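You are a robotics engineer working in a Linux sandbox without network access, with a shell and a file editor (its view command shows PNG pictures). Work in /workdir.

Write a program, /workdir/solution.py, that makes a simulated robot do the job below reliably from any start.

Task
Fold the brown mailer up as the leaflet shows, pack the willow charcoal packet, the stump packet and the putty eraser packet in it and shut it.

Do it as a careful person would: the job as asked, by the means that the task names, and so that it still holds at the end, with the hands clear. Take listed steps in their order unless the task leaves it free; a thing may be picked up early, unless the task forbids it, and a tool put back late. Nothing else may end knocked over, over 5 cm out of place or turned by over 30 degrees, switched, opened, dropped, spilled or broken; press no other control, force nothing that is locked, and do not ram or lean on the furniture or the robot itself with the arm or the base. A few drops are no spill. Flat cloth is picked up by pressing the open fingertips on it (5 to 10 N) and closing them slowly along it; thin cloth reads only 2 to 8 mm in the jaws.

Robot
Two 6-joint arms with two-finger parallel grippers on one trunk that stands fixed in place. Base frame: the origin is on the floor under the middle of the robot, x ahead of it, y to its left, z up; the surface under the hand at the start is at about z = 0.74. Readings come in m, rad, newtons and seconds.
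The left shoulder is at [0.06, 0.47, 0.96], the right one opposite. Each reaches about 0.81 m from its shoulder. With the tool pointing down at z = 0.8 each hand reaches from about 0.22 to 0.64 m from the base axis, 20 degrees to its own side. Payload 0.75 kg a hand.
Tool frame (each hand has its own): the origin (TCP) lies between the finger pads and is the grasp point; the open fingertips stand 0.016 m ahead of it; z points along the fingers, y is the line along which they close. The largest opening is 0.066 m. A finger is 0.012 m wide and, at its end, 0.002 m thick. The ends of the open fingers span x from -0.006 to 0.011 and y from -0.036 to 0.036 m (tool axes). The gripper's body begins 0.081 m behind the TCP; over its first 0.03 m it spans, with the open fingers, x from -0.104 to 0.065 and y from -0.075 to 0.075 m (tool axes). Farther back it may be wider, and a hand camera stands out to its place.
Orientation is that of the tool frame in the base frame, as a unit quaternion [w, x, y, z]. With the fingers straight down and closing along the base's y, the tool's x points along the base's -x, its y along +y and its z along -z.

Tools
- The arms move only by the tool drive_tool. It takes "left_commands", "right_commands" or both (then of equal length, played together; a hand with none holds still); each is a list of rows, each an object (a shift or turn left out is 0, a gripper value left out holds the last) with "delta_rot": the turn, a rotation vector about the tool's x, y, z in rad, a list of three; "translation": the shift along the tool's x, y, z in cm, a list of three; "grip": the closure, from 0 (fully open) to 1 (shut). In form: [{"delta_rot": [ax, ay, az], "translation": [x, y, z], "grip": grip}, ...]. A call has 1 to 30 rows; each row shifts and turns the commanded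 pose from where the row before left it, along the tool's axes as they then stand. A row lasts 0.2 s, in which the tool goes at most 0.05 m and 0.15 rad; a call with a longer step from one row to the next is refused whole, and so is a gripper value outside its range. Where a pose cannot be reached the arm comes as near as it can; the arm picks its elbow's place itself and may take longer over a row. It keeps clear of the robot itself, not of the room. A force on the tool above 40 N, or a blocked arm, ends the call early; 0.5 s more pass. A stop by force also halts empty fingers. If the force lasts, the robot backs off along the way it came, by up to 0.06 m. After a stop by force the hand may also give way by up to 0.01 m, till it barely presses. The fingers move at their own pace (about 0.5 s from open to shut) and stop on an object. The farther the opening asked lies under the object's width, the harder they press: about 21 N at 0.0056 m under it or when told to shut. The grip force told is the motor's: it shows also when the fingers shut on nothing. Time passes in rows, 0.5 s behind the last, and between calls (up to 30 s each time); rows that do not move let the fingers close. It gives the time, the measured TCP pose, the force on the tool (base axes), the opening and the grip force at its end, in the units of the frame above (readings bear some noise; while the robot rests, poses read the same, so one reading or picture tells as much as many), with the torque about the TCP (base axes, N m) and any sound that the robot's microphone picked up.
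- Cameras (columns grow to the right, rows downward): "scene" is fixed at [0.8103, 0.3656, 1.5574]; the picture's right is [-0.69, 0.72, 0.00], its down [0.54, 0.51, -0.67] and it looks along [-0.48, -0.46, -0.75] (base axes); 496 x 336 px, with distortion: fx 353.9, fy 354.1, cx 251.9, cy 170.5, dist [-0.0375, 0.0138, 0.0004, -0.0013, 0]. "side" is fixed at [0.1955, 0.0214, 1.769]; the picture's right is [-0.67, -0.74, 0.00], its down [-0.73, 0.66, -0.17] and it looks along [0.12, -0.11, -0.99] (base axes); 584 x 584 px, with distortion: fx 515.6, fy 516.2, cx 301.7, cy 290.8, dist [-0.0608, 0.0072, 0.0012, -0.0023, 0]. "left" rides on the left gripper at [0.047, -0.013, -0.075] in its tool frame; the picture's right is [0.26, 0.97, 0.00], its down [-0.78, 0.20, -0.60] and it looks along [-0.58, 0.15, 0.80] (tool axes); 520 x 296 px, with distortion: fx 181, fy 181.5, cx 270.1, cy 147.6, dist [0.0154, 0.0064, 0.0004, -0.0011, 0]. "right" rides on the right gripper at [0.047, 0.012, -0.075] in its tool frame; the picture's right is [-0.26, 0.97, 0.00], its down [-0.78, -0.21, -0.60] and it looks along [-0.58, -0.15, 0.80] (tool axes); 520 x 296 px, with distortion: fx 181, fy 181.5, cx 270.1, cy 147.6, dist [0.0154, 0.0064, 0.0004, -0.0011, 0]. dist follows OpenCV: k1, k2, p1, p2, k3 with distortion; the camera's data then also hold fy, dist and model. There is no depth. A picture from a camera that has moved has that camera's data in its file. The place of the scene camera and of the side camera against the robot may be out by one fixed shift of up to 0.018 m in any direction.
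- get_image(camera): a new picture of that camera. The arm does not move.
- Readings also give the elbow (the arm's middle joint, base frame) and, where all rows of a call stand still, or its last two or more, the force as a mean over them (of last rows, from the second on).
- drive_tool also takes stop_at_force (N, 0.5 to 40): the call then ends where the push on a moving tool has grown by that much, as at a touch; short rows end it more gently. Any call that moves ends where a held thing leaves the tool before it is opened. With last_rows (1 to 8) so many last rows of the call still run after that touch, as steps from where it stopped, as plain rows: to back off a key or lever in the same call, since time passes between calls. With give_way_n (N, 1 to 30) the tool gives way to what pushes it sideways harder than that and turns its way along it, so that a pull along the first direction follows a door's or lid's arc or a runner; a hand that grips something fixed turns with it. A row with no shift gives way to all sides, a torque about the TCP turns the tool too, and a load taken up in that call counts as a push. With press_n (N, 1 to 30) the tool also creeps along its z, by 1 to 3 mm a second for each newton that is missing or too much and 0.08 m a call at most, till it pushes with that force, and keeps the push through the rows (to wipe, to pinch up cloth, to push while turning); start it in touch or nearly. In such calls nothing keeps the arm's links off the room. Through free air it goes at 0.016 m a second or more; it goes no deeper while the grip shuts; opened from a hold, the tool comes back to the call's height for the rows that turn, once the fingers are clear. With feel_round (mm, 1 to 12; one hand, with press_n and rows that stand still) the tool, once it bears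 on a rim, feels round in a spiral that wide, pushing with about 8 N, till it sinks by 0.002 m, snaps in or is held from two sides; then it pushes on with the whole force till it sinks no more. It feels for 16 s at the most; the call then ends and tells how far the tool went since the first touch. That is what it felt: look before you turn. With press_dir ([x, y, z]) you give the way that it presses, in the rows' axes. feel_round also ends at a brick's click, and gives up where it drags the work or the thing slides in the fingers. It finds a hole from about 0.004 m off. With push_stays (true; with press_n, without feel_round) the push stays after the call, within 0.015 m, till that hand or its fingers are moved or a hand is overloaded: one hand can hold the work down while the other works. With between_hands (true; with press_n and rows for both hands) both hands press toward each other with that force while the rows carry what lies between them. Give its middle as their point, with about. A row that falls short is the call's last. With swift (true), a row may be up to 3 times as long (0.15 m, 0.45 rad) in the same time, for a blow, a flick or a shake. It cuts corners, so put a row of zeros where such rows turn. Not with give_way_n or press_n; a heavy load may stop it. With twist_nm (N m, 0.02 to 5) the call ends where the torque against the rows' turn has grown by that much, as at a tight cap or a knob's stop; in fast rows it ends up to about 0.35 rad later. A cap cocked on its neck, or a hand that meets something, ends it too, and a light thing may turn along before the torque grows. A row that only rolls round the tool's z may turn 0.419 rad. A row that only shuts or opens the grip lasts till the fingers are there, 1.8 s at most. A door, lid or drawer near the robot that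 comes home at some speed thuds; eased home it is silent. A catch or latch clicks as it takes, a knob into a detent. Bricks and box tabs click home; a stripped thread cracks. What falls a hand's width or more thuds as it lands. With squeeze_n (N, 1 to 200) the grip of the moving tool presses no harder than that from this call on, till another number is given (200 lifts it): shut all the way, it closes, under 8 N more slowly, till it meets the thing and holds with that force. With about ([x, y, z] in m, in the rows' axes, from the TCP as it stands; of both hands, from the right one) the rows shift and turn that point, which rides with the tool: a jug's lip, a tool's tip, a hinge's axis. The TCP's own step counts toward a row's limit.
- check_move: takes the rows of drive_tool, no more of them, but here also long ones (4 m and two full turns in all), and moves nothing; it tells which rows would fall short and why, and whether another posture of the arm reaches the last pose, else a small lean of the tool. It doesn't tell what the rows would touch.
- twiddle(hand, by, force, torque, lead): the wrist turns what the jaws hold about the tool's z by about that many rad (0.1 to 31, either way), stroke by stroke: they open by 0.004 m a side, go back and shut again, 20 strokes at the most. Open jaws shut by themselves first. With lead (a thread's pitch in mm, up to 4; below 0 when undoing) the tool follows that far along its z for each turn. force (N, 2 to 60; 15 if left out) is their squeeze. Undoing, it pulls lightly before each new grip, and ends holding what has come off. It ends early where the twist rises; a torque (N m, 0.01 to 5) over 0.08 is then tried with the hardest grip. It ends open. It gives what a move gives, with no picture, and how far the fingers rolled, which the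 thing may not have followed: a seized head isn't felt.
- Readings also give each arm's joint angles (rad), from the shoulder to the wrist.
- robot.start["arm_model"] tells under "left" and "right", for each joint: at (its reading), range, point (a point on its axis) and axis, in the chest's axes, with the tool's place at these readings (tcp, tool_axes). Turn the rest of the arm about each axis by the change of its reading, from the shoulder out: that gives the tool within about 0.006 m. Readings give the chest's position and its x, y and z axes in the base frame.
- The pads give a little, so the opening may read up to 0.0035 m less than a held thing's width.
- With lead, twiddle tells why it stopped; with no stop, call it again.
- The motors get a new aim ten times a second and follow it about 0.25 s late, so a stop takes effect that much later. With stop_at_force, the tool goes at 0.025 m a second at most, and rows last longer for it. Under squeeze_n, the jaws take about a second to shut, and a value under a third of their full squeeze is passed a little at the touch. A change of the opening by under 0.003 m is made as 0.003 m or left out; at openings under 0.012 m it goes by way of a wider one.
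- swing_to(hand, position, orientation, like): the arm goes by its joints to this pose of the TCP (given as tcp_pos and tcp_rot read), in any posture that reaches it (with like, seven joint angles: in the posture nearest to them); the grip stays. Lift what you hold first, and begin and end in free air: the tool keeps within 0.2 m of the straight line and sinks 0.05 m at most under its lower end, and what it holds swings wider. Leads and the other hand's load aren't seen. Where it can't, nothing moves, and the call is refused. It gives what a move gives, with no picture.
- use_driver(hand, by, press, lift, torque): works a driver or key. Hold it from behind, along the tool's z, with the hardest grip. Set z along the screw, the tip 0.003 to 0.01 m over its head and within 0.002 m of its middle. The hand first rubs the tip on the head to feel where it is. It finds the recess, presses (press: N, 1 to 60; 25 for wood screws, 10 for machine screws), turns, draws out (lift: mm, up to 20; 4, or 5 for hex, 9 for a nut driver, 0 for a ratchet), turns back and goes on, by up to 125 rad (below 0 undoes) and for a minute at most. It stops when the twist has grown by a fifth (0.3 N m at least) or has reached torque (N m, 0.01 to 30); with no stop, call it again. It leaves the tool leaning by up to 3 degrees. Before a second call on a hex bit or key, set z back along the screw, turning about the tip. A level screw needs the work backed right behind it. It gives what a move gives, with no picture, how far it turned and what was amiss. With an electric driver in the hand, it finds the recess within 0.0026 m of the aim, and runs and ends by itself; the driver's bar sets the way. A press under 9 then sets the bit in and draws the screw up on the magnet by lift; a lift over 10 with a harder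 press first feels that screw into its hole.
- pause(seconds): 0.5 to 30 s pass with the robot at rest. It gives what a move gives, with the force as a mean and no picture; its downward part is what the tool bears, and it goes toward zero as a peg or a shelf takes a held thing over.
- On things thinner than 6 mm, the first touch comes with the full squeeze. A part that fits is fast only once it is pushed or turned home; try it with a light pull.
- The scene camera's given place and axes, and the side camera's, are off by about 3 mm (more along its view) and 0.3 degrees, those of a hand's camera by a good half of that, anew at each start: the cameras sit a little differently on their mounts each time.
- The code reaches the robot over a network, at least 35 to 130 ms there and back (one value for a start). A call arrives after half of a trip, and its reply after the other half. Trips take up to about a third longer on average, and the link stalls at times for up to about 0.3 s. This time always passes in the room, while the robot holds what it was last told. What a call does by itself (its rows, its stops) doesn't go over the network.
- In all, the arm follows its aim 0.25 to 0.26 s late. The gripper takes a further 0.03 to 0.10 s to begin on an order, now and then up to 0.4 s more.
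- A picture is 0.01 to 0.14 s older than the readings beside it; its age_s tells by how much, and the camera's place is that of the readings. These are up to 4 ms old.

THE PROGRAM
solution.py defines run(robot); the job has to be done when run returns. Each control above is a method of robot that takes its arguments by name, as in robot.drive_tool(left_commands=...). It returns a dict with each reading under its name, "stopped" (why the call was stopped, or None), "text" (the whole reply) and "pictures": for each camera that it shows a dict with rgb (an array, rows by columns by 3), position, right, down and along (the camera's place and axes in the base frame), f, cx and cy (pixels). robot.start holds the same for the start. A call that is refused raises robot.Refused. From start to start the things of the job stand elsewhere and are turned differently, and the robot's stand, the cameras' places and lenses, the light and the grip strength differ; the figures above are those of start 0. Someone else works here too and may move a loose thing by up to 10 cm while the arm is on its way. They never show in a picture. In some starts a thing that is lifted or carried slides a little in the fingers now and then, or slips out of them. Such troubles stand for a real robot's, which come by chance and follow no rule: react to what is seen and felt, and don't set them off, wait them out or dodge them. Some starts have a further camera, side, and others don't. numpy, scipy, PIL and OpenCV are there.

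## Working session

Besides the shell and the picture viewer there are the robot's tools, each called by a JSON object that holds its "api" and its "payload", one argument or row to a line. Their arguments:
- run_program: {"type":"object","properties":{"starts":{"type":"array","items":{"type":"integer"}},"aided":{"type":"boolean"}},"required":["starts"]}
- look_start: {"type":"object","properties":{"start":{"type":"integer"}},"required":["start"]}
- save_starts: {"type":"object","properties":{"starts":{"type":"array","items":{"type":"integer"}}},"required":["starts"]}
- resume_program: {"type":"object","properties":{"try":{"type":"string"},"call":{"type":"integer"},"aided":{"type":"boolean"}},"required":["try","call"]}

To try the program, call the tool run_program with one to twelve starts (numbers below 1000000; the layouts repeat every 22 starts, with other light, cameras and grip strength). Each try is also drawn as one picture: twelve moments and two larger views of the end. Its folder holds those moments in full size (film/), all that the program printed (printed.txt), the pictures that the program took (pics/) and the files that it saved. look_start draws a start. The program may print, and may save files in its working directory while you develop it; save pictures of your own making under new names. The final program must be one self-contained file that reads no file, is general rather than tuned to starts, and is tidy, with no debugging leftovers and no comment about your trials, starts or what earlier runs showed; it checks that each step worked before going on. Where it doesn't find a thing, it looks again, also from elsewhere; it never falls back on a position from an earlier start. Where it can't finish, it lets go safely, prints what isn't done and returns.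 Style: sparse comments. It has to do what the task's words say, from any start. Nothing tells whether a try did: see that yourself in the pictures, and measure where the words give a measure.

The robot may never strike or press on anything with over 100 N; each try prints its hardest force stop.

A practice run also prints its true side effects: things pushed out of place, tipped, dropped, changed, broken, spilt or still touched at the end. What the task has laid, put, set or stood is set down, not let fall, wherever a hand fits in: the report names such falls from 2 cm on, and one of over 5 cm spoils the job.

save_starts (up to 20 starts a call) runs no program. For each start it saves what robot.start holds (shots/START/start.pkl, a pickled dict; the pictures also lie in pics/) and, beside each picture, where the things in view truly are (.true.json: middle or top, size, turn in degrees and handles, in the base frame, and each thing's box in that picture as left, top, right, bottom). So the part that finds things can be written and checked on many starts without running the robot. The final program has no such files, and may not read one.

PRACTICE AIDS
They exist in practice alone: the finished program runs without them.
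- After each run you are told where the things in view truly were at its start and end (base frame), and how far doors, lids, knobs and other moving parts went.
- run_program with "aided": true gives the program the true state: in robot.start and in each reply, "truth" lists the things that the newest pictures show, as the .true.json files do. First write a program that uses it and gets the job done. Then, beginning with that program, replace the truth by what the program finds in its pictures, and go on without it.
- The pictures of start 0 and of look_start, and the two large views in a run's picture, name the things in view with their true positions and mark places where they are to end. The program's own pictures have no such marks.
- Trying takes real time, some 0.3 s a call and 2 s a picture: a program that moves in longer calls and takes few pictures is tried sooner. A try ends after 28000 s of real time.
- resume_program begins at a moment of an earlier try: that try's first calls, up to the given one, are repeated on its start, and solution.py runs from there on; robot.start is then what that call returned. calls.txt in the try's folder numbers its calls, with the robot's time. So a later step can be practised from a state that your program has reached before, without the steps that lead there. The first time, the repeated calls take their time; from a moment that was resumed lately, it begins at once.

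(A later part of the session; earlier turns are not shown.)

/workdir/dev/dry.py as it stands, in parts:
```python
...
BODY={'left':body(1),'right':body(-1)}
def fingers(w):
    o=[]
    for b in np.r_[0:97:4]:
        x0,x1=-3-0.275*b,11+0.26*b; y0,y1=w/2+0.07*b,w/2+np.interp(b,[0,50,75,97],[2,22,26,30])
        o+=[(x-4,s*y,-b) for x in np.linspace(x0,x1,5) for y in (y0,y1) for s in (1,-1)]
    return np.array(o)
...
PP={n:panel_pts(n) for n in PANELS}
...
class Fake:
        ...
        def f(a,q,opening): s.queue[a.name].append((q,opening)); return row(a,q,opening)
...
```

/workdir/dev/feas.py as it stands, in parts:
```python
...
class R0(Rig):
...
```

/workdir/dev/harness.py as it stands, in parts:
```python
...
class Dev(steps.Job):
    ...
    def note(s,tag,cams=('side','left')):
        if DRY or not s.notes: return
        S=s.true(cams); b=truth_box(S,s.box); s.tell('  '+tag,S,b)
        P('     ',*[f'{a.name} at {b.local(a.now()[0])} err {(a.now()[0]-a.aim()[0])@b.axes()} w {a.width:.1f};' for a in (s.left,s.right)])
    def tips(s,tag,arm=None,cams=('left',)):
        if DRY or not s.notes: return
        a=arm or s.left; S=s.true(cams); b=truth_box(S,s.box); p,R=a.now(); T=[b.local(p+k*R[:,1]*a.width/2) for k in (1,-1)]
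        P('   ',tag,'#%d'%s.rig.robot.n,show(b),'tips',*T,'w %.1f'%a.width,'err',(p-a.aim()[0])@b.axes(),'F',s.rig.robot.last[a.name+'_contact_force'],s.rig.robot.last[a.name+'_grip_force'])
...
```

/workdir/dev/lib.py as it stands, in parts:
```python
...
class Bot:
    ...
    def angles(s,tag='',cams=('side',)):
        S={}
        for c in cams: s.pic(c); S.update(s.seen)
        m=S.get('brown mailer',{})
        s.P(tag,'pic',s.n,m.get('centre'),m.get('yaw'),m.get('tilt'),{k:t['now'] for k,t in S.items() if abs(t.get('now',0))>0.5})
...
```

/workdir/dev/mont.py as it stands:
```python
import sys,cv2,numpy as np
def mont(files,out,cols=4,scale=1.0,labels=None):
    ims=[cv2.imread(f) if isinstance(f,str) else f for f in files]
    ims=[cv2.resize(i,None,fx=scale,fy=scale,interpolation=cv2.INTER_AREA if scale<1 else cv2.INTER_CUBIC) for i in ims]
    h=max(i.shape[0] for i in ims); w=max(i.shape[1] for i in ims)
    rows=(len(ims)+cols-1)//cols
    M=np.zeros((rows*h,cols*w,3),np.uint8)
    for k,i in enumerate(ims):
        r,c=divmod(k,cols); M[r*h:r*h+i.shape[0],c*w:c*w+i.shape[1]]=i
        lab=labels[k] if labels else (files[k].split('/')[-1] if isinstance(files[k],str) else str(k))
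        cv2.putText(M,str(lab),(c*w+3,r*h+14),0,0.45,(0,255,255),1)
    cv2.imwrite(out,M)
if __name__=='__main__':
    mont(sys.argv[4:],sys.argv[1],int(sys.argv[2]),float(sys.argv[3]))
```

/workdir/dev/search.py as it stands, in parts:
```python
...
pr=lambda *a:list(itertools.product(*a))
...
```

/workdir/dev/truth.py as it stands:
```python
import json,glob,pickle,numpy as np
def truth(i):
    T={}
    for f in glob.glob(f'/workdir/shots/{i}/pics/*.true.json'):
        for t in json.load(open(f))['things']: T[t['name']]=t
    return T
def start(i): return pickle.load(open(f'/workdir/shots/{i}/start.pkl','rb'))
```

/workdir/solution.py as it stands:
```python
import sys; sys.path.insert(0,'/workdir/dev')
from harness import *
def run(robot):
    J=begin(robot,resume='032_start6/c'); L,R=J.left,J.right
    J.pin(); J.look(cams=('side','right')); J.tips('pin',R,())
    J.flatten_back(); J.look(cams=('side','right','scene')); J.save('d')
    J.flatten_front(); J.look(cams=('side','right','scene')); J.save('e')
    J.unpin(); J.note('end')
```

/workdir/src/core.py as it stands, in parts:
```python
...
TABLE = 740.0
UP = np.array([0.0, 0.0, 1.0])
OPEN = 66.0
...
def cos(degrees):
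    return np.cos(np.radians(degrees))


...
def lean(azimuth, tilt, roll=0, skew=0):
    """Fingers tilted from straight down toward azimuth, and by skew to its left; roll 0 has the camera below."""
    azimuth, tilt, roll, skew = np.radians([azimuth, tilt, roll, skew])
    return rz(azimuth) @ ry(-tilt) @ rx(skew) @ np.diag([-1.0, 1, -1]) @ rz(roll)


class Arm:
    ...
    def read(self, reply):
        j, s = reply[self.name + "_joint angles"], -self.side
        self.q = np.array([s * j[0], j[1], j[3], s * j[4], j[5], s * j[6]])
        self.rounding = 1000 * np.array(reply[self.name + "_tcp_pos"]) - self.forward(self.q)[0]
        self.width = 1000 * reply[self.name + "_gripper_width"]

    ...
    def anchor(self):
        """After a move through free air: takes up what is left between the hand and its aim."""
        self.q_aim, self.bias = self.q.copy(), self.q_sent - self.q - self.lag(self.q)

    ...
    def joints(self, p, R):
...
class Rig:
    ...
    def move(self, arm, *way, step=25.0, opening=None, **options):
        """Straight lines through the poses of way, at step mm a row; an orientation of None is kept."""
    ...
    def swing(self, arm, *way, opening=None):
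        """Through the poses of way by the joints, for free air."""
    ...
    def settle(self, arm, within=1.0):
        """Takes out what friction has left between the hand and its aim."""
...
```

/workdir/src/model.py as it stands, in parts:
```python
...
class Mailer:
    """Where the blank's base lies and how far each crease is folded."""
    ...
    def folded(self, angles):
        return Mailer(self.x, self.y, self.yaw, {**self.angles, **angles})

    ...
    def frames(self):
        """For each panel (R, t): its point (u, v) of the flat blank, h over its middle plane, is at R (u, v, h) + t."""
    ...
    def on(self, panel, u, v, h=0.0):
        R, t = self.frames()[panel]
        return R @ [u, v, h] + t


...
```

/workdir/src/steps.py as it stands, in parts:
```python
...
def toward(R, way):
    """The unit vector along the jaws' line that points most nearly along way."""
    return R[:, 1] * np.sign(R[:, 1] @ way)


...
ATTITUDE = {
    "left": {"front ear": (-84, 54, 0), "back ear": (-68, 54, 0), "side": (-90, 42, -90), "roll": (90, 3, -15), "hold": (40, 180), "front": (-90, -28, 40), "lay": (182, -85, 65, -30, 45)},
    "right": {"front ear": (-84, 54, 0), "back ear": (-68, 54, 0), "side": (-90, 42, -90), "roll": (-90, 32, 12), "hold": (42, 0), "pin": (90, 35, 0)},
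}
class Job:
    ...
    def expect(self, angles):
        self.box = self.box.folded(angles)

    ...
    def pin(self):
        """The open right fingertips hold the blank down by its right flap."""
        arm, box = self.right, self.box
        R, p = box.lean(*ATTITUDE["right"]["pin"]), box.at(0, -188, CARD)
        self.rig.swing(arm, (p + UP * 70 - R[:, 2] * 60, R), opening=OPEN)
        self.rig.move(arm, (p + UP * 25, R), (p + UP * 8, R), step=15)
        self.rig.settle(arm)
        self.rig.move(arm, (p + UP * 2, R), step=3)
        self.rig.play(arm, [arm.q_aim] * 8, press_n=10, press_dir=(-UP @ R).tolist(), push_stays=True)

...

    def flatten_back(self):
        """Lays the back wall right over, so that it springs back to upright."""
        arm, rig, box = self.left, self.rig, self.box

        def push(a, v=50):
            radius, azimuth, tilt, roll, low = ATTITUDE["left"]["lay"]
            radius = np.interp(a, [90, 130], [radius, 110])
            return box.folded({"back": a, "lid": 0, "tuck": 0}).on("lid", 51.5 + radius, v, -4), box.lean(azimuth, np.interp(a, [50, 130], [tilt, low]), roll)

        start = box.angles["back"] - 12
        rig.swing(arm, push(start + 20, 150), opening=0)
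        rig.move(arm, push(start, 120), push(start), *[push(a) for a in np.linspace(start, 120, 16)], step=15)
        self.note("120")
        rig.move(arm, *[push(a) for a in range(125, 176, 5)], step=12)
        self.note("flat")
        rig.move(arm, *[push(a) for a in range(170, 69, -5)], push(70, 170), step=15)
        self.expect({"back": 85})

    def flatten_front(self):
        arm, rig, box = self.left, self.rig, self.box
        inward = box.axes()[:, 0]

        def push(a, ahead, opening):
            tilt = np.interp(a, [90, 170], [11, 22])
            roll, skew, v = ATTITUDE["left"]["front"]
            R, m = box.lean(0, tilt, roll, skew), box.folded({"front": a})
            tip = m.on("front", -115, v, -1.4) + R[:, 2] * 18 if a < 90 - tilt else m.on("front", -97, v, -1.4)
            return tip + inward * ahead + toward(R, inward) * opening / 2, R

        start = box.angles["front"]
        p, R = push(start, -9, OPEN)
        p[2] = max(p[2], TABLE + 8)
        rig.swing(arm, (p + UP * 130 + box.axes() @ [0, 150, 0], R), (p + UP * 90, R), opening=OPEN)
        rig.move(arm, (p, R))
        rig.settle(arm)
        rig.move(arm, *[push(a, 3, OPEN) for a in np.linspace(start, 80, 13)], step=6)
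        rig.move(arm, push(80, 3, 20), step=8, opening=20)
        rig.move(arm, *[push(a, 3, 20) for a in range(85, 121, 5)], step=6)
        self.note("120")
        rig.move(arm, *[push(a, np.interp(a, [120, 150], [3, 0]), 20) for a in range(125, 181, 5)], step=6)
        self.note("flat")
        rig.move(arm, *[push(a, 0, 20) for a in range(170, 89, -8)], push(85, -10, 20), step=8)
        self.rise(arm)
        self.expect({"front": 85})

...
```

{"api": "resume_program", "payload": {
  "try": "032_start6",
  "call": 102,
  "aided": true
}}

```text
start 6: the program crashed; ended at 156 s after 37 calls; force stops 1, the hardest at 40 N; side effects: mailer right inner is still touched; picture: runs/034_start6/film.png
truly, at the start (base frame, m): brown mailer middle [0.311, 0.045, 0.741], turned -90.0 degrees; willow charcoal packet middle [0.506, -0.397, 0.766], turned -151.0 degrees; brown mailer inside top [0.315, 0.045, 0.743], turned -90.0 degrees; stump packet middle [0.464, -0.323, 0.766], turned -151.0 degrees; putty eraser packet middle [0.422, -0.249, 0.766], turned -151.0 degrees; brown mailer front wall middle [0.229, 0.045, 0.741], turned to 0.0 degrees (shut 90.0, open 0.0); brown mailer right front ear middle [0.23, -0.063, 0.741], turned to -0.0 degrees (shut 90.0, open 0.0); brown mailer right outer wall middle [0.311, -0.075, 0.741], turned to -0.0 degrees (shut 90.0, open 0.0); brown mailer right wall top middle [0.311, -0.11, 0.741], turned to -0.0 degrees (shut 90.0, open 0.0); brown mailer back wall middle [0.395, 0.044, 0.741], turned to -0.0 degrees (shut 90.0, open 0.0); brown mailer right back ear middle [0.393, -0.063, 0.741], turned to 0.0 degrees (shut 90.0, open 0.0); brown mailer right inner wall middle [0.311, -0.144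, 0.741], turned to -0.0 degrees (shut 90.0, open 0.0); brown mailer left front ear middle [0.23, 0.152, 0.741], turned to -0.0 degrees (shut 90.0, open 0.0); brown mailer left outer wall middle [0.311, 0.165, 0.741], turned to -0.0 degrees (shut 90.0, open 0.0); brown mailer left back ear middle [0.393, 0.152, 0.741], turned to 0.0 degrees (shut 90.0, open 0.0); brown mailer lid middle [0.476, 0.044, 0.741], turned to -0.0 degrees (shut 90.0, open 0.0)
truly, at the end (base frame, m): brown mailer middle [0.376, 0.199, 0.742], turned -97.0 degrees; willow charcoal packet middle [0.506, -0.397, 0.766], turned -151.0 degrees; brown mailer inside top [0.38, 0.198, 0.743], turned -97.0 degrees; stump packet middle [0.464, -0.323, 0.766], turned -151.0 degrees; putty eraser packet middle [0.422, -0.249, 0.766], turned -151.0 degrees; brown mailer right inner wall middle [0.353, 0.011, 0.741], turned to 0.1 degrees (shut 90.0, open 0.0); brown mailer right wall top middle [0.358, 0.045, 0.742], turned to -0.1 degrees (shut 90.0, open 0.0); brown mailer front wall middle [0.294, 0.208, 0.746], turned to 8.6 degrees (shut 90.0, open 0.0); brown mailer left front ear middle [0.309, 0.314, 0.752], turned to 15.1 degrees (shut 90.0, open 0.0); brown mailer right outer wall middle [0.362, 0.079, 0.742], turned to 0.0 degrees (shut 90.0, open 0.0); brown mailer right back ear middle [0.422, 0.085, 0.771], turned to -1.4 degrees (shut 90.0, open 0.0); brown mailer left outer wall middle [0.39, 0.318, 0.742], turned to 0.0 degrees (shut 90.0, open 0.0); brown mailer right front ear middle [0.283, 0.102, 0.747], turned to 1.3 degrees (shut 90.0, open 0.0); brown mailer right lid wing middle [0.415, 0.093, 0.851], turned to 0.7 degrees (shut 90.0, open 0.0); brown mailer left wall top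 middle [0.395, 0.352, 0.742], turned to 1.2 degrees (shut 90.0, open 0.0); brown mailer back wall middle [0.434, 0.192, 0.772], turned to 76.9 degrees (shut 90.0, open 0.0)
truly, parts that move: brown mailer front wall turns from 90 (shut) to 0 (open) degrees: 0 at the start, 0 to 17 on the way, 8.6 at the end; brown mailer right front ear turns from 90 (shut) to 0 (open) degrees: -0 at the start, -0 to 1.3 on the way, 1.3 at the end; brown mailer right outer wall turns from 90 (shut) to 0 (open) degrees: -0 at the start, -0 to 2.6 on the way, 0 at the end; brown mailer right wall top turns from 90 (shut) to 0 (open) degrees: -0 at the start, -0.2 to 1.4 on the way, -0.1 at the end; brown mailer back wall turns from 90 (shut) to 0 (open) degrees: -0 at the start, -0 to 117.7 on the way, 76.9 at the end; brown mailer right back ear turns from 90 (shut) to 0 (open) degrees: 0 at the start, -9.8 to 0.8 on the way, -1.4 at the end; brown mailer right inner wall turns from 90 (shut) to 0 (open) degrees: -0 at the start, -0 to 0.9 on the way, 0.1 at the end; brown mailer left front ear turns from 90 (shut) to 0 (open) degrees: -0 at the start, -0 to 20.7 on the way, 15.1 at the end
Traceback (most recent call last):
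  File "solution.py", line 7, in run
    J.flatten_front(); J.look(cams=('side','right','scene')); J.save('e')
    ~~~~~~~~~~~~~~~^^
  File "/workdir/src/steps.py", line 156, in flatten_front
    rig.move(arm, (p, R))
    ~~~~~~~~^^^^^^^^^^^^^
  File "/workdir/src/core.py", line 181, in move
    self.play(arm, joints, opening, **options)
    ~~~~~~~~~^^^^^^^^^^^^^^^^^^^^^^^^^^^^^^^^^
  File "/workdir/src/core.py", line 168, in play
    raise Trouble(f"the {arm.name} arm was held up: {reply['stopped']}")
core.Trouble: the left arm was held up: stopped in row 4 (left hand): the force on the tool passed its limit at 40 N (the readings are from after the stop); the commanded pose is now the measured one
```

```bash
cd /workdir; d=$(ls -d runs/* | tail -1); echo $d; cat $d/log.txt; ls $d/pics | tr '\n' ' '
```

```text
runs/034_start6
look #116 t123 (375.9 198.0 -6.9) front=17 back=32 Lfrontear=21 Lbackear=22 Lwing=1 Rfrontear=1 Rbackear=1 z 0.742 tilt 0
    pin #116 (375.9 198.0 -6.9) front=17 back=32 Lfrontear=21 Lbackear=22 Lwing=1 Rfrontear=1 Rbackear=1 tips [ -30.6 -187.3    6.8] [  35.3 -187.8    6.8] w 65.9 err [3.  2.4 2. ] F [-2.4, -5.3, 13.0] 0.0
  120 #124 t135 (375.7 197.1 -6.7) front=17 back=118 lid=9 Lfrontear=21 Lbackear=15 Lwing=1 Rfrontear=1 Rbackear=-1 Router=2 z 0.744 tilt 2
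      left at [ -9.1  52.9 113.3] err [-0.3  2.  -1. ] w 0.0; right at [   2.  -186.3    6.8] err [3.2 2.8 2. ] w 65.9;
  flat #128 t139 (375.3 198.3 -6.7) back=32 lid=60 tuck=-21 Lfrontear=13 Lbackear=-10 Lwing=-1 Rfrontear=1 Rbackear=-10 z 0.741 tilt 0
      left at [-59.1  49.   20.4] err [-2.  -0.9  5.5] w 0.0; right at [   2.6 -187.3    6.7] err [3.4 2.9 1.9] w 65.9;
look #135 t148 (376.0 198.7 -6.9) front=17 back=77 lid=29 tuck=-7 Lfrontear=21 Lwing=-1 Rfrontear=1 Rbackear=-1 z 0.742 tilt 0
SAVED d call 135
  call 139 ['stopped in row 4 (left hand): the force on the tool passed its limit at 40 N (the readings are from after the stop); the commanded pose is now the measured one']
122_left.json 122_left.png 136_side.json 136_side.png 137_right.json 137_right.png 146_side.json 146_side.png 147_left.json 147_left.png 150_side.json 150_side.png 151_left.json 151_left.png 157_side.json 157_side.png 158_right.json 158_right.png 159_scene.json 159_scene.png 
```

```bash
cd /workdir; d=runs/034_start6; ls $d/film; python3 dev/mont.py v/a.png 3 1 $d/pics/150_side.png $d/pics/151_left.png $d/pics/158_right.png $d/pics/159_scene.png $(ls $d/film/* | tail -2)
```

```text
00_110s.png
01_117s.png
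02_117s.png
03_125s.png
04_125s.png
05_132s.png
06_132s.png
07_146s.png
08_146s.png
09_148s.png
10_148s.png
11_156s.png
```

View /workdir/v/a.png

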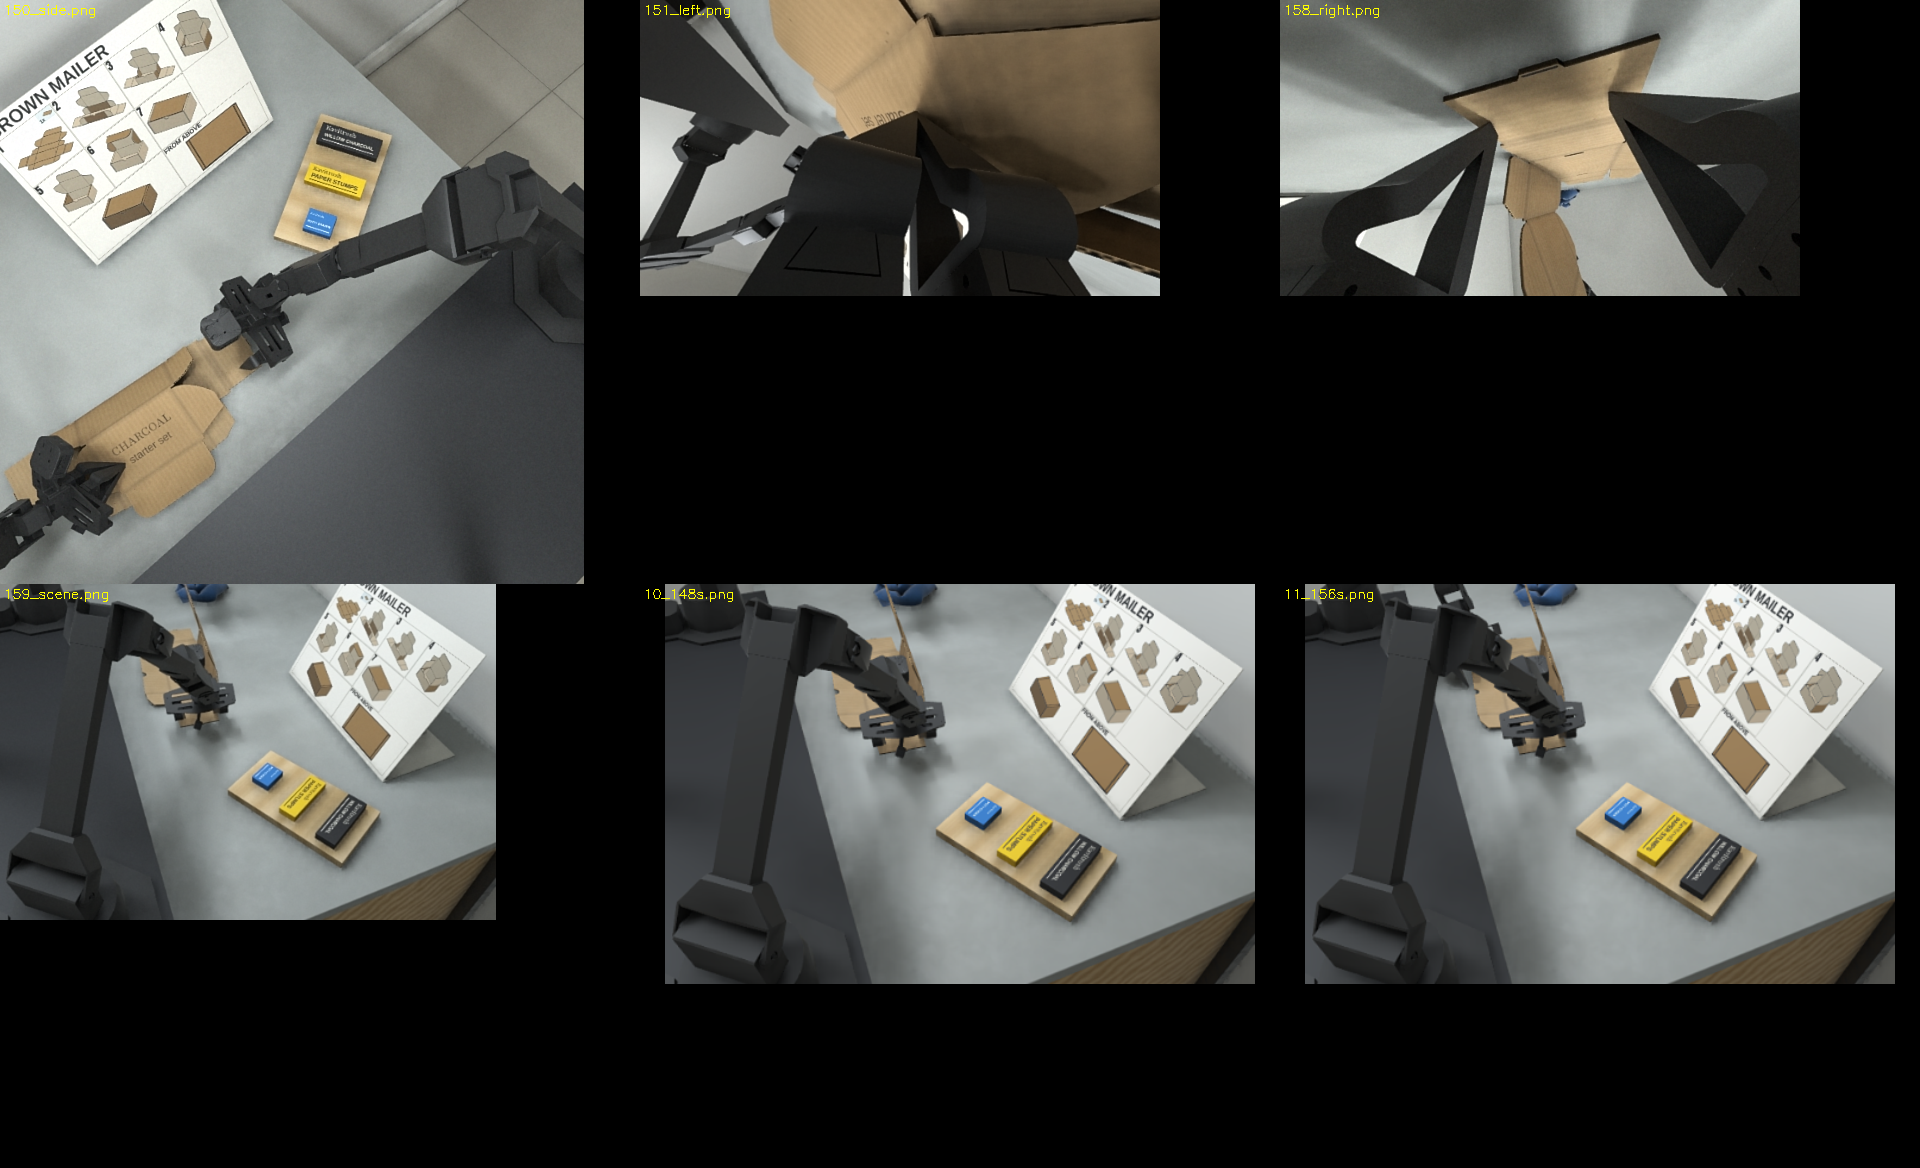

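```bash
cd /workdir
python3 - <<'E'
s=open('src/steps.py').read()
s=s.replace('radius = np.interp(a, [90, 130], [radius, 110])','radius = np.interp(a, [85, 110, 135], [radius, 110, 54])')
s=s.replace('''            return tip + inward * ahead + toward(R, inward) * opening / 2, R

        start = box.angles["front"]
        p, R = push(start, -9, OPEN)
        p[2] = max(p[2], TABLE + 8)
''','''            tip[2] = max(tip[2], TABLE + 8)
            return tip + inward * ahead + toward(R, inward) * opening / 2, R

        start = box.angles["front"]
        p, R = push(start, -9, OPEN)
''').replace('''        rig.move(arm, (p, R))
        rig.settle(arm)
        rig.move(arm, *[push(a, 3, OPEN) for a in np.linspace(start, 80, 13)], step=6)
''','''        rig.move(arm, (p + UP * 14, R))
        arm.anchor()
        rig.move(arm, (p, R), step=5)
        self.tips("down")
        rig.move(arm, *[push(a, 3, OPEN) for a in np.linspace(start, 80, 13)], step=6)
        self.tips("80")
''')
open('src/steps.py','w').write(s)
E
python3 dev/dry.py 6
```

```text
5 pin  | q4 20  | touches right inner
6 flatten_back  | leaflet -4 [224. 120.  61.]; cam>left wing 6 [224.  50.  61.] | touches tuck
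7 flatten_front  | rail>left wing 20 [ 3. 40. 12.] | touches front
time 62
```

{"api": "resume_program", "payload": {
  "try": "032_start6",
  "call": 102,
  "aided": true
}}

```text
start 6: the program crashed; ended at 154 s after 35 calls; force stops 0; side effects: mailer right inner is still touched; picture: runs/035_start6/film.png
truly, at the start (base frame, m): brown mailer middle [0.311, 0.045, 0.741], turned -90.0 degrees; willow charcoal packet middle [0.506, -0.397, 0.766], turned -151.0 degrees; brown mailer inside top [0.315, 0.045, 0.743], turned -90.0 degrees; stump packet middle [0.464, -0.323, 0.766], turned -151.0 degrees; putty eraser packet middle [0.422, -0.249, 0.766], turned -151.0 degrees; brown mailer front wall middle [0.229, 0.045, 0.741], turned to 0.0 degrees (shut 90.0, open 0.0); brown mailer right front ear middle [0.23, -0.063, 0.741], turned to -0.0 degrees (shut 90.0, open 0.0); brown mailer right outer wall middle [0.311, -0.075, 0.741], turned to -0.0 degrees (shut 90.0, open 0.0); brown mailer right wall top middle [0.311, -0.11, 0.741], turned to -0.0 degrees (shut 90.0, open 0.0); brown mailer back wall middle [0.395, 0.044, 0.741], turned to -0.0 degrees (shut 90.0, open 0.0); brown mailer right back ear middle [0.393, -0.063, 0.741], turned to 0.0 degrees (shut 90.0, open 0.0); brown mailer right inner wall middle [0.311, -0.144, 0.741], turned to -0.0 degrees (shut 90.0, open 0.0); brown mailer left front ear middle [0.23, 0.152, 0.741], turned to -0.0 degrees (shut 90.0, open 0.0); brown mailer left outer wall middle [0.311, 0.165, 0.741], turned to -0.0 degrees (shut 90.0, open 0.0); brown mailer left back ear middle [0.393, 0.152, 0.741], turned to 0.0 degrees (shut 90.0, open 0.0); brown mailer lid middle [0.476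, 0.044, 0.741], turned to -0.0 degrees (shut 90.0, open 0.0)
truly, at the end (base frame, m): brown mailer middle [0.331, 0.209, 0.742], turned -84.0 degrees; willow charcoal packet middle [0.506, -0.397, 0.766], turned -151.0 degrees; brown mailer inside top [0.335, 0.209, 0.743], turned -84.0 degrees; stump packet middle [0.464, -0.323, 0.766], turned -151.0 degrees; putty eraser packet middle [0.422, -0.249, 0.766], turned -151.0 degrees; brown mailer right inner wall middle [0.352, 0.021, 0.741], turned to 0.2 degrees (shut 90.0, open 0.0); brown mailer right wall top middle [0.348, 0.055, 0.741], turned to -0.2 degrees (shut 90.0, open 0.0); brown mailer right outer wall middle [0.344, 0.09, 0.742], turned to -0.0 degrees (shut 90.0, open 0.0); brown mailer front wall middle [0.25, 0.2, 0.751], turned to 16.9 degrees (shut 90.0, open 0.0); brown mailer left front ear middle [0.241, 0.306, 0.758], turned to 20.7 degrees (shut 90.0, open 0.0); brown mailer right back ear middle [0.407, 0.109, 0.769], turned to -1.0 degrees (shut 90.0, open 0.0); brown mailer right front ear middle [0.263, 0.093, 0.751], turned to 1.3 degrees (shut 90.0, open 0.0); brown mailer left outer wall middle [0.317, 0.328, 0.742], turned to -0.0 degrees (shut 90.0, open 0.0); brown mailer left wall top middle [0.313, 0.363, 0.742], turned to 1.1 degrees (shut 90.0, open 0.0); brown mailer right lid wing middle [0.439, 0.12, 0.845], turned to 0.7 degrees (shut 90.0, open 0.0); brown mailer back wall middle [0.395, 0.216, 0.77], turned to 65.5 degrees (shut 90.0, open 0.0)
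truly, parts that move: brown mailer front wall turns from 90 (shut) to 0 (open) degrees: 0 at the start, 0 to 17 on the way, 16.9 at the end; brown mailer right front ear turns from 90 (shut) to 0 (open) degrees: -0 at the start, -0 to 1.3 on the way, 1.3 at the end; brown mailer right outer wall turns from 90 (shut) to 0 (open) degrees: -0 at the start, -0 to 2.6 on the way, -0 at the end; brown mailer right wall top turns from 90 (shut) to 0 (open) degrees: -0 at the start, -0.2 to 1.3 on the way, -0.2 at the end; brown mailer back wall turns from 90 (shut) to 0 (open) degrees: -0 at the start, -0 to 124.7 on the way, 65.5 at the end; brown mailer right back ear turns from 90 (shut) to 0 (open) degrees: 0 at the start, -1.2 to 0.8 on the way, -1 at the end; brown mailer right inner wall turns from 90 (shut) to 0 (open) degrees: -0 at the start, -0 to 0.8 on the way, 0.2 at the end; brown mailer left front ear turns from 90 (shut) to 0 (open) degrees: -0 at the start, -0 to 20.7 on the way, 20.7 at the end
Traceback (most recent call last):
  File "solution.py", line 7, in run
    J.flatten_front(); J.look(cams=('side','right','scene')); J.save('e')
    ~~~~~~~~~~~~~~~^^
  File "/workdir/src/steps.py", line 156, in flatten_front
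    rig.move(arm, (p + UP * 14, R))
    ~~~~~~~~^^^^^^^^^^^^^^^^^^^^^^^
  File "/workdir/src/core.py", line 181, in move
    self.play(arm, joints, opening, **options)
    ~~~~~~~~~^^^^^^^^^^^^^^^^^^^^^^^^^^^^^^^^^
  File "/workdir/src/core.py", line 168, in play
    raise Trouble(f"the {arm.name} arm was held up: {reply['stopped']}")
core.Trouble: the left arm was held up: None
```

```bash
cd /workdir; d=$(ls -d runs/* | tail -1); echo $d; cat $d/log.txt; ls $d/pics/*.png | xargs -n1 basename | tr '\n' ' '
```

```text
runs/035_start6
look #114 t122 (376.0 199.0 -6.9) front=17 back=32 Lfrontear=21 Lbackear=22 Lwing=1 Rfrontear=1 Rbackear=1 z 0.742 tilt 0
    pin #114 (376.0 199.0 -6.9) front=17 back=32 Lfrontear=21 Lbackear=22 Lwing=1 Rfrontear=1 Rbackear=1 tips [ -31.7 -186.4    7. ] [  34.2 -186.9    7.1] w 65.9 err [1.9 4.4 2.3] F [-4.5, -7.9, 12.8] 0.0
  120 #122 t134 (374.5 199.7 -6.2) front=17 back=120 lid=8 Lfrontear=21 Lbackear=12 Lwing=5 Louter=-6 Rfrontear=1 Rbackear=-1 Router=2 z 0.744 tilt 1
      left at [12.3 52.2 78. ] err [-1.   2.8 -1.2] w 0.0; right at [   0.7 -186.     7.1] err [2.1 5.4 2.3] w 65.9;
  flat #126 t138 (333.1 208.5 5.7) front=17 back=125 lid=2 Lfrontear=21 Lbackear=1 Ltop=1 Rfrontear=1 Rbackear=-1 z 0.742 tilt 0
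      left at [52.3 40.5  9.8] err [ 1.5  5.  -0.3] w 0.0; right at [   2.2 -193.3    7.2] err [2.7 6.7 2.4] w 65.9;
look #133 t146 (330.8 209.1 6.4) front=17 back=66 lid=1 Lfrontear=21 Lbackear=8 Rfrontear=1 Rbackear=-1 z 0.742 tilt 0
SAVED d call 133
  CHECK 136 left hand would fall short: row 2, 3, 4 (row 2: the arm would meet the robot's body; short by 0.009 m and 0.017 rad; no clear posture reaches the last pose from here; it does with the tool turned by [0.0, 0.227, -0.122] rad about the base axes)
122_left.png 134_side.png 135_right.png 144_side.png 145_left.png 148_side.png 149_left.png 156_side.png 157_right.png 158_scene.png 
```

```bash
cd /workdir; python3 - <<'E'
s=open('src/steps.py').read()
a=s.index('    def flatten_back(self):'); b=s.index('    def flatten_front(')
s=s[:a]+'''    def flatten_back(self):
        """Lays the back wall right over, so that it springs back to upright."""
        arm, rig, box = self.left, self.rig, self.box
        far, azimuth, tilt, roll, upright = ATTITUDE["left"]["lay"]

        def push(a, v=45):
            radius = np.interp(a, [70, 110], [far, 150]) if a < 110 else -51.5 / cos(a)
            p = box.folded({"back": a, "lid": 0, "tuck": 0}).on("lid", 51.5 + radius, v, -3)
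            return p, box.lean(azimuth, np.interp(a, [50, 130], [tilt, upright]), roll)

        start = box.angles["back"] - 12
        rig.swing(arm, push(start + 20, 150), opening=0)
        rig.move(arm, push(start, 120), push(start), *[push(a) for a in np.linspace(start, 110, 14)], step=15)
        self.note("110")
        rig.move(arm, *[push(a) for a in range(115, 171, 5)], step=8)
        self.note("flat")
        rig.move(arm, *[push(a) for a in range(160, 69, -10)], push(70, 170), step=15)
        self.expect({"back": 85})

'''+s[b:]
open('src/steps.py','w').write(s)
E
python3 dev/dry.py 6
```

```text
5 pin  | q4 20  | touches right inner
6 flatten_back  | leaflet -3 [223. 120.  62.]; cam>left wing 3 [223.  45.  62.] | touches tuck
7 flatten_front  | rail>left wing 20 [ 3. 40. 12.] | touches front
time 61
```

{"api": "resume_program", "payload": {
  "try": "032_start6",
  "call": 102,
  "aided": true
}}

```text
start 6: the program crashed; ended at 153 s after 33 calls; force stops 0; side effects: mailer right inner is still touched; picture: runs/036_start6/film.png
truly, at the start (base frame, m): brown mailer middle [0.311, 0.045, 0.741], turned -90.0 degrees; willow charcoal packet middle [0.506, -0.397, 0.766], turned -151.0 degrees; brown mailer inside top [0.315, 0.045, 0.743], turned -90.0 degrees; stump packet middle [0.464, -0.323, 0.766], turned -151.0 degrees; putty eraser packet middle [0.422, -0.249, 0.766], turned -151.0 degrees; brown mailer front wall middle [0.229, 0.045, 0.741], turned to 0.0 degrees (shut 90.0, open 0.0); brown mailer right front ear middle [0.23, -0.063, 0.741], turned to -0.0 degrees (shut 90.0, open 0.0); brown mailer right outer wall middle [0.311, -0.075, 0.741], turned to -0.0 degrees (shut 90.0, open 0.0); brown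 mailer right wall top middle [0.311, -0.11, 0.741], turned to -0.0 degrees (shut 90.0, open 0.0); brown mailer back wall middle [0.395, 0.044, 0.741], turned to -0.0 degrees (shut 90.0, open 0.0); brown mailer right back ear middle [0.393, -0.063, 0.741], turned to 0.0 degrees (shut 90.0, open 0.0); brown mailer right inner wall middle [0.311, -0.144, 0.741], turned to -0.0 degrees (shut 90.0, open 0.0); brown mailer left front ear middle [0.23, 0.152, 0.741], turned to -0.0 degrees (shut 90.0, open 0.0); brown mailer left outer wall middle [0.311, 0.165, 0.741], turned to -0.0 degrees (shut 90.0, open 0.0); brown mailer left back ear middle [0.393, 0.152, 0.741], turned to 0.0 degrees (shut 90.0, open 0.0); brown mailer lid middle [0.476, 0.044, 0.741], turned to -0.0 degrees (shut 90.0, open 0.0)
truly, at the end (base frame, m): brown mailer middle [0.336, 0.209, 0.742], turned -85.0 degrees; willow charcoal packet middle [0.506, -0.397, 0.766], turned -151.0 degrees; brown mailer inside top [0.34, 0.209, 0.743], turned -85.0 degrees; stump packet middle [0.464, -0.323, 0.766], turned -151.0 degrees; putty eraser packet middle [0.422, -0.249, 0.766], turned -151.0 degrees; brown mailer right inner wall middle [0.352, 0.021, 0.741], turned to 0.2 degrees (shut 90.0, open 0.0); brown mailer right wall top middle [0.349, 0.055, 0.741], turned to -0.2 degrees (shut 90.0, open 0.0); brown mailer front wall middle [0.255, 0.202, 0.751], turned to 16.9 degrees (shut 90.0, open 0.0); brown mailer left front ear middle [0.249, 0.308, 0.758], turned to 20.7 degrees (shut 90.0, open 0.0); brown mailer right outer wall middle [0.346, 0.089, 0.742], turned to -0.0 degrees (shut 90.0, open 0.0); brown mailer right back ear middle [0.409, 0.107, 0.769], turned to -1.4 degrees (shut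 90.0, open 0.0); brown mailer right front ear middle [0.265, 0.095, 0.751], turned to 1.3 degrees (shut 90.0, open 0.0); brown mailer left outer wall middle [0.326, 0.328, 0.742], turned to 0.0 degrees (shut 90.0, open 0.0); brown mailer left wall top middle [0.323, 0.363, 0.742], turned to 1.0 degrees (shut 90.0, open 0.0); brown mailer right lid wing middle [0.441, 0.117, 0.845], turned to 0.7 degrees (shut 90.0, open 0.0); brown mailer left back ear middle [0.387, 0.321, 0.77], turned to 9.3 degrees (shut 90.0, open 0.0)
truly, parts that move: brown mailer front wall turns from 90 (shut) to 0 (open) degrees: 0 at the start, 0 to 17 on the way, 16.9 at the end; brown mailer right front ear turns from 90 (shut) to 0 (open) degrees: -0 at the start, -0 to 1.3 on the way, 1.3 at the end; brown mailer right outer wall turns from 90 (shut) to 0 (open) degrees: -0 at the start, -0 to 2.8 on the way, -0 at the end; brown mailer right wall top turns from 90 (shut) to 0 (open) degrees: -0 at the start, -0.2 to 1.1 on the way, -0.2 at the end; brown mailer back wall turns from 90 (shut) to 0 (open) degrees: -0 at the start, -0 to 125 on the way, 65.6 at the end; brown mailer right back ear turns from 90 (shut) to 0 (open) degrees: 0 at the start, -1.4 to 0.8 on the way, -1.4 at the end; brown mailer right inner wall turns from 90 (shut) to 0 (open) degrees: -0 at the start, -0 to 0.2 on the way, 0.2 at the end; brown mailer left front ear turns from 90 (shut) to 0 (open) degrees: -0 at the start, -0 to 20.7 on the way, 20.7 at the end
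Traceback (most recent call last):
  File "solution.py", line 7, in run
    J.flatten_front(); J.look(cams=('side','right','scene')); J.save('e')
    ~~~~~~~~~~~~~~~^^
  File "/workdir/src/steps.py", line 157, in flatten_front
    rig.move(arm, (p + UP * 14, R))
    ~~~~~~~~^^^^^^^^^^^^^^^^^^^^^^^
  File "/workdir/src/core.py", line 181, in move
    self.play(arm, joints, opening, **options)
    ~~~~~~~~~^^^^^^^^^^^^^^^^^^^^^^^^^^^^^^^^^
  File "/workdir/src/core.py", line 168, in play
    raise Trouble(f"the {arm.name} arm was held up: {reply['stopped']}")
core.Trouble: the left arm was held up: None
```

```bash
cd /workdir; d=$(ls -d runs/* | tail -1); echo $d; cat $d/log.txt; ls $d/pics/*.png | xargs -n1 basename | tr '\n' ' '
```

```text
runs/036_start6
look #114 t122 (376.0 199.0 -6.9) front=17 back=32 Lfrontear=21 Lbackear=22 Lwing=1 Rfrontear=1 Rbackear=1 z 0.742 tilt 0
    pin #114 (376.0 199.0 -6.9) front=17 back=32 Lfrontear=21 Lbackear=22 Lwing=1 Rfrontear=1 Rbackear=1 tips [ -31.7 -186.4    7. ] [  34.2 -186.9    7.1] w 65.9 err [1.9 4.4 2.3] F [-4.5, -7.9, 12.8] 0.0
  110 #122 t133 (375.7 198.0 -6.7) front=17 back=108 lid=9 Lfrontear=21 Lbackear=21 Lwing=1 Rfrontear=1 Rbackear=-1 Router=2 z 0.745 tilt 2
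      left at [  4.8  50.1 143. ] err [ 1.6  4.1 -0.9] w 0.0; right at [   0.9 -185.     7.1] err [2.  5.  2.3] w 65.9;
  flat #126 t138 (336.8 208.4 4.6) front=17 back=125 lid=2 Lfrontear=21 Lbackear=1 Rfrontear=1 Rbackear=-1 z 0.742 tilt 0
      left at [49.1 35.2 13.6] err [1.3 3.8 0.1] w 0.0; right at [   2.1 -192.7    7.3] err [2.3 6.9 2.5] w 65.9;
look #131 t145 (335.7 208.8 4.9) front=17 back=66 lid=1 Lfrontear=21 Lbackear=9 Lwing=1 Rfrontear=1 Rbackear=-1 z 0.742 tilt 0
SAVED d call 131
  CHECK 134 left hand would fall short: row 3, 4 (row 3: the arm would meet the robot's body; short by 0.006 m and 0.017 rad; no clear posture reaches the last pose from here; it does with the tool turned by [0.017, 0.227, -0.122] rad about the base axes)
122_left.png 134_side.png 135_right.png 144_side.png 145_left.png 149_side.png 150_left.png 153_side.png 154_right.png 155_scene.png 
```

```bash
cd /workdir
python3 - <<'E'
s=open('src/steps.py').read()
s=s.replace('press_n=10,','press_n=24,')
s=s.replace('''        def push(a, v=45):
            radius''','''        def push(a, v=None):
            v = np.interp(a, [80, 115], [45, -25]) if v is None else v
            radius''')
open('src/steps.py','w').write(s)
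E
cat > /tmp/t.py <<'E'
import sys; sys.path[:0]=['/workdir/src','/workdir/dev']
from search import *
J=Dev(R0()); box=Mailer(375,198,-7)
def cl(p,R,b,w=0):
    F=b.frames(); N=[n for n in F for _ in PP[n]]; T=KD(np.vstack([PP[n]@F[n][0].T+F[n][1] for n in F]))
    X=BODY['left'][0]@R.T+p; d,i=T.query(X); j=d.argmin(); f=fingers(w); f=f[f[:,2]<-20]@R.T+p; d2,i2=T.query(f)
    return d[j],d2.min()
for az,up,roll in pr((-85,-100,-115,-130),(20,30,40),(0,45,90,135,180,-45,-90)):
    o=[]
    try:
        for a in (100,110,120,130,145,165):
            r=np.interp(a,[70,110],[182,150]) if a<110 else -51.5/cos(a); v=np.interp(a,[80,115],[45,-25]); b=box.folded({'back':a,'front':17})
            p=b.on('lid',51.5+r,v,-3); R=box.lean(az,np.interp(a,[50,110],[65,up]),roll); q=J.left.joints(p,R); o.append((*cl(p,R,b),np.degrees(q[4]),174-np.degrees(abs(q[[3,5]]).max())))
    except Trouble: continue
    o=np.array(o).min(0)
    if o[0]>12: print(az,up,roll,o.round())
E
python3 /tmp/t.py
```

```text
-130 30 0 [13.  1. 60. 46.]
-130 30 135 [13.  3. 60. 69.]
-130 30 180 [ 17.   2.  60. 114.]
-130 30 -45 [18.  3. 60. 92.]
-130 30 -90 [ 15.   2.  61. 136.]
-130 40 0 [21.  4. 67. 40.]
-130 40 135 [19.  4. 67. 74.]
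-130 40 180 [ 22.   4.  68. 119.]
-130 40 -45 [21.  4. 68. 85.]
-130 40 -90 [ 16.   3.  68. 130.]
```

```bash
cd /workdir; python3 - <<'E'
s=open('src/steps.py').read()
s=s.replace('''        far, azimuth, tilt, roll, upright = ATTITUDE["left"]["lay"]
''','').replace('[far, 150]','[182, 150]').replace(', "lay": (182, -85, 65, -30, 45)','')
s=s.replace('box.lean(azimuth, np.interp(a, [50, 130], [tilt, upright]), roll)','box.lean(*[np.interp(a, [50, 110], k) for k in ((-85, -130), (65, 40), (-30, -20))])')
open('src/steps.py','w').write(s)
E
python3 dev/dry.py 6
```

```text
5 pin  | q4 20  | touches right inner
6 flatten_back  | leaflet -3 [223. 120.  62.]; cam>left wing 3 [223.  45.  62.] | touches tuck
7 flatten_front  | rail>left wing 20 [ 3. 40. 12.] | touches front
time 63
```

{"api": "resume_program", "payload": {
  "try": "032_start6",
  "call": 102,
  "aided": true
}}

```text
start 6: the program crashed; ended at 124 s after 14 calls; force stops 0; side effects: mailer right inner is still touched; picture: runs/037_start6/film.png
truly, at the start (base frame, m): brown mailer middle [0.311, 0.045, 0.741], turned -90.0 degrees; willow charcoal packet middle [0.506, -0.397, 0.766], turned -151.0 degrees; brown mailer inside top [0.315, 0.045, 0.743], turned -90.0 degrees; stump packet middle [0.464, -0.323, 0.766], turned -151.0 degrees; putty eraser packet middle [0.422, -0.249, 0.766], turned -151.0 degrees; brown mailer front wall middle [0.229, 0.045, 0.741], turned to 0.0 degrees (shut 90.0, open 0.0); brown mailer right front ear middle [0.23, -0.063, 0.741], turned to -0.0 degrees (shut 90.0, open 0.0); brown mailer right outer wall middle [0.311, -0.075, 0.741], turned to -0.0 degrees (shut 90.0, open 0.0); brown mailer right wall top middle [0.311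, -0.11, 0.741], turned to -0.0 degrees (shut 90.0, open 0.0); brown mailer back wall middle [0.395, 0.044, 0.741], turned to -0.0 degrees (shut 90.0, open 0.0); brown mailer right back ear middle [0.393, -0.063, 0.741], turned to 0.0 degrees (shut 90.0, open 0.0); brown mailer right inner wall middle [0.311, -0.144, 0.741], turned to -0.0 degrees (shut 90.0, open 0.0); brown mailer left front ear middle [0.23, 0.152, 0.741], turned to -0.0 degrees (shut 90.0, open 0.0); brown mailer left outer wall middle [0.311, 0.165, 0.741], turned to -0.0 degrees (shut 90.0, open 0.0); brown mailer left back ear middle [0.393, 0.152, 0.741], turned to 0.0 degrees (shut 90.0, open 0.0); brown mailer lid middle [0.476, 0.044, 0.741], turned to -0.0 degrees (shut 90.0, open 0.0)
truly, at the end (base frame, m): brown mailer middle [0.381, 0.206, 0.742], turned -97.0 degrees; willow charcoal packet middle [0.506, -0.397, 0.766], turned -151.0 degrees; brown mailer inside top [0.385, 0.205, 0.743], turned -97.0 degrees; stump packet middle [0.464, -0.323, 0.766], turned -151.0 degrees; putty eraser packet middle [0.422, -0.249, 0.766], turned -151.0 degrees; brown mailer right inner wall middle [0.357, 0.019, 0.741], turned to 0.2 degrees (shut 90.0, open 0.0); brown mailer right wall top middle [0.361, 0.052, 0.741], turned to -0.2 degrees (shut 90.0, open 0.0); brown mailer right outer wall middle [0.366, 0.087, 0.742], turned to -0.0 degrees (shut 90.0, open 0.0); brown mailer left lid wing middle [0.541, 0.286, 0.8], turned to 0.8 degrees (shut 90.0, open 0.0); brown mailer right back ear middle [0.444, 0.089, 0.757], turned to 0.8 degrees (shut 90.0, open 0.0); brown mailer right front ear middle [0.288, 0.11, 0.751], turned to 1.2 degrees (shut 90.0, open 0.0); brown mailer tuck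 flap middle [0.594, 0.178, 0.841], turned to -0.0 degrees (shut 90.0, open 0.0); brown mailer left back ear middle [0.467, 0.302, 0.764], turned to 21.5 degrees (shut 90.0, open 0.0); brown mailer right lid wing middle [0.515, 0.088, 0.8], turned to 0.7 degrees (shut 90.0, open 0.0); brown mailer lid middle [0.528, 0.187, 0.8], turned to 0.0 degrees (shut 90.0, open 0.0); brown mailer back wall middle [0.459, 0.196, 0.758], turned to 31.3 degrees (shut 90.0, open 0.0)
truly, parts that move: brown mailer front wall turns from 90 (shut) to 0 (open) degrees: 0 at the start, 0 to 17 on the way, 17 at the end; brown mailer right front ear turns from 90 (shut) to 0 (open) degrees: -0 at the start, -0 to 1.2 on the way, 1.2 at the end; brown mailer right outer wall turns from 90 (shut) to 0 (open) degrees: -0 at the start, -0 to 0.2 on the way, -0 at the end; brown mailer right wall top turns from 90 (shut) to 0 (open) degrees: -0 at the start, -0.2 to 0.1 on the way, -0.2 at the end; brown mailer back wall turns from 90 (shut) to 0 (open) degrees: -0 at the start, -0 to 32.3 on the way, 31.3 at the end; brown mailer right back ear turns from 90 (shut) to 0 (open) degrees: 0 at the start, 0 to 0.8 on the way, 0.8 at the end; brown mailer right inner wall turns from 90 (shut) to 0 (open) degrees: -0 at the start, -0 to 0.2 on the way, 0.2 at the end; brown mailer left front ear turns from 90 (shut) to 0 (open) degrees: -0 at the start, -0 to 20.7 on the way, 20.7 at the end
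Traceback (most recent call last):
  File "solution.py", line 6, in run
    J.flatten_back(); J.look(cams=('side','right','scene')); J.save('d')
    ~~~~~~~~~~~~~~^^
  File "/workdir/src/steps.py", line 135, in flatten_back
    rig.move(arm, push(start, 120), push(start), *[push(a) for a in np.linspace(start, 110, 14)], step=15)
    ~~~~~~~~^^^^^^^^^^^^^^^^^^^^^^^^^^^^^^^^^^^^^^^^^^^^^^^^^^^^^^^^^^^^^^^^^^^^^^^^^^^^^^^^^^^^^^^^^^^^^^
  File "/workdir/src/core.py", line 177, in move
    joints += [arm.joints(p0 + (p - p0) * k / n, R0 @ turn(spin * k / n)) for k in range(1, n + 1)]
               ~~~~~~~~~~^^^^^^^^^^^^^^^^^^^^^^^^^^^^^^^^^^^^^^^^^^^^^^^^
  File "/workdir/src/core.py", line 123, in joints
    raise Trouble(f"the {self.name} arm cannot reach {np.round(p)} with its joints at {np.round(q, 2)}")
core.Trouble: the left arm cannot reach [618. 296. 802.] with its joints at [ 0.   1.2  0.7 -1.1  1.5  1.4]
```

```bash
cd /workdir; d=$(ls -d runs/* | tail -1); echo $d; cat $d/log.txt; ls $d/pics/*.png | xargs -n1 basename | tr '\n' ' '
```

```text
runs/037_start6
look #114 t122 (381.4 205.7 -7.4) front=17 back=32 Lfrontear=21 Lbackear=22 Lwing=1 Rfrontear=1 Rbackear=1 z 0.742 tilt 0
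    pin #114 (381.4 205.7 -7.4) front=17 back=32 Lfrontear=21 Lbackear=22 Lwing=1 Rfrontear=1 Rbackear=1 tips [ -32.  -186.4    6.9] [  33.9 -187.     6.9] w 65.9 err [ 4.3 11.6  2.1] F [-9.1, -15.5, 27.8] 0.0
122_left.png 134_side.png 135_right.png 
```

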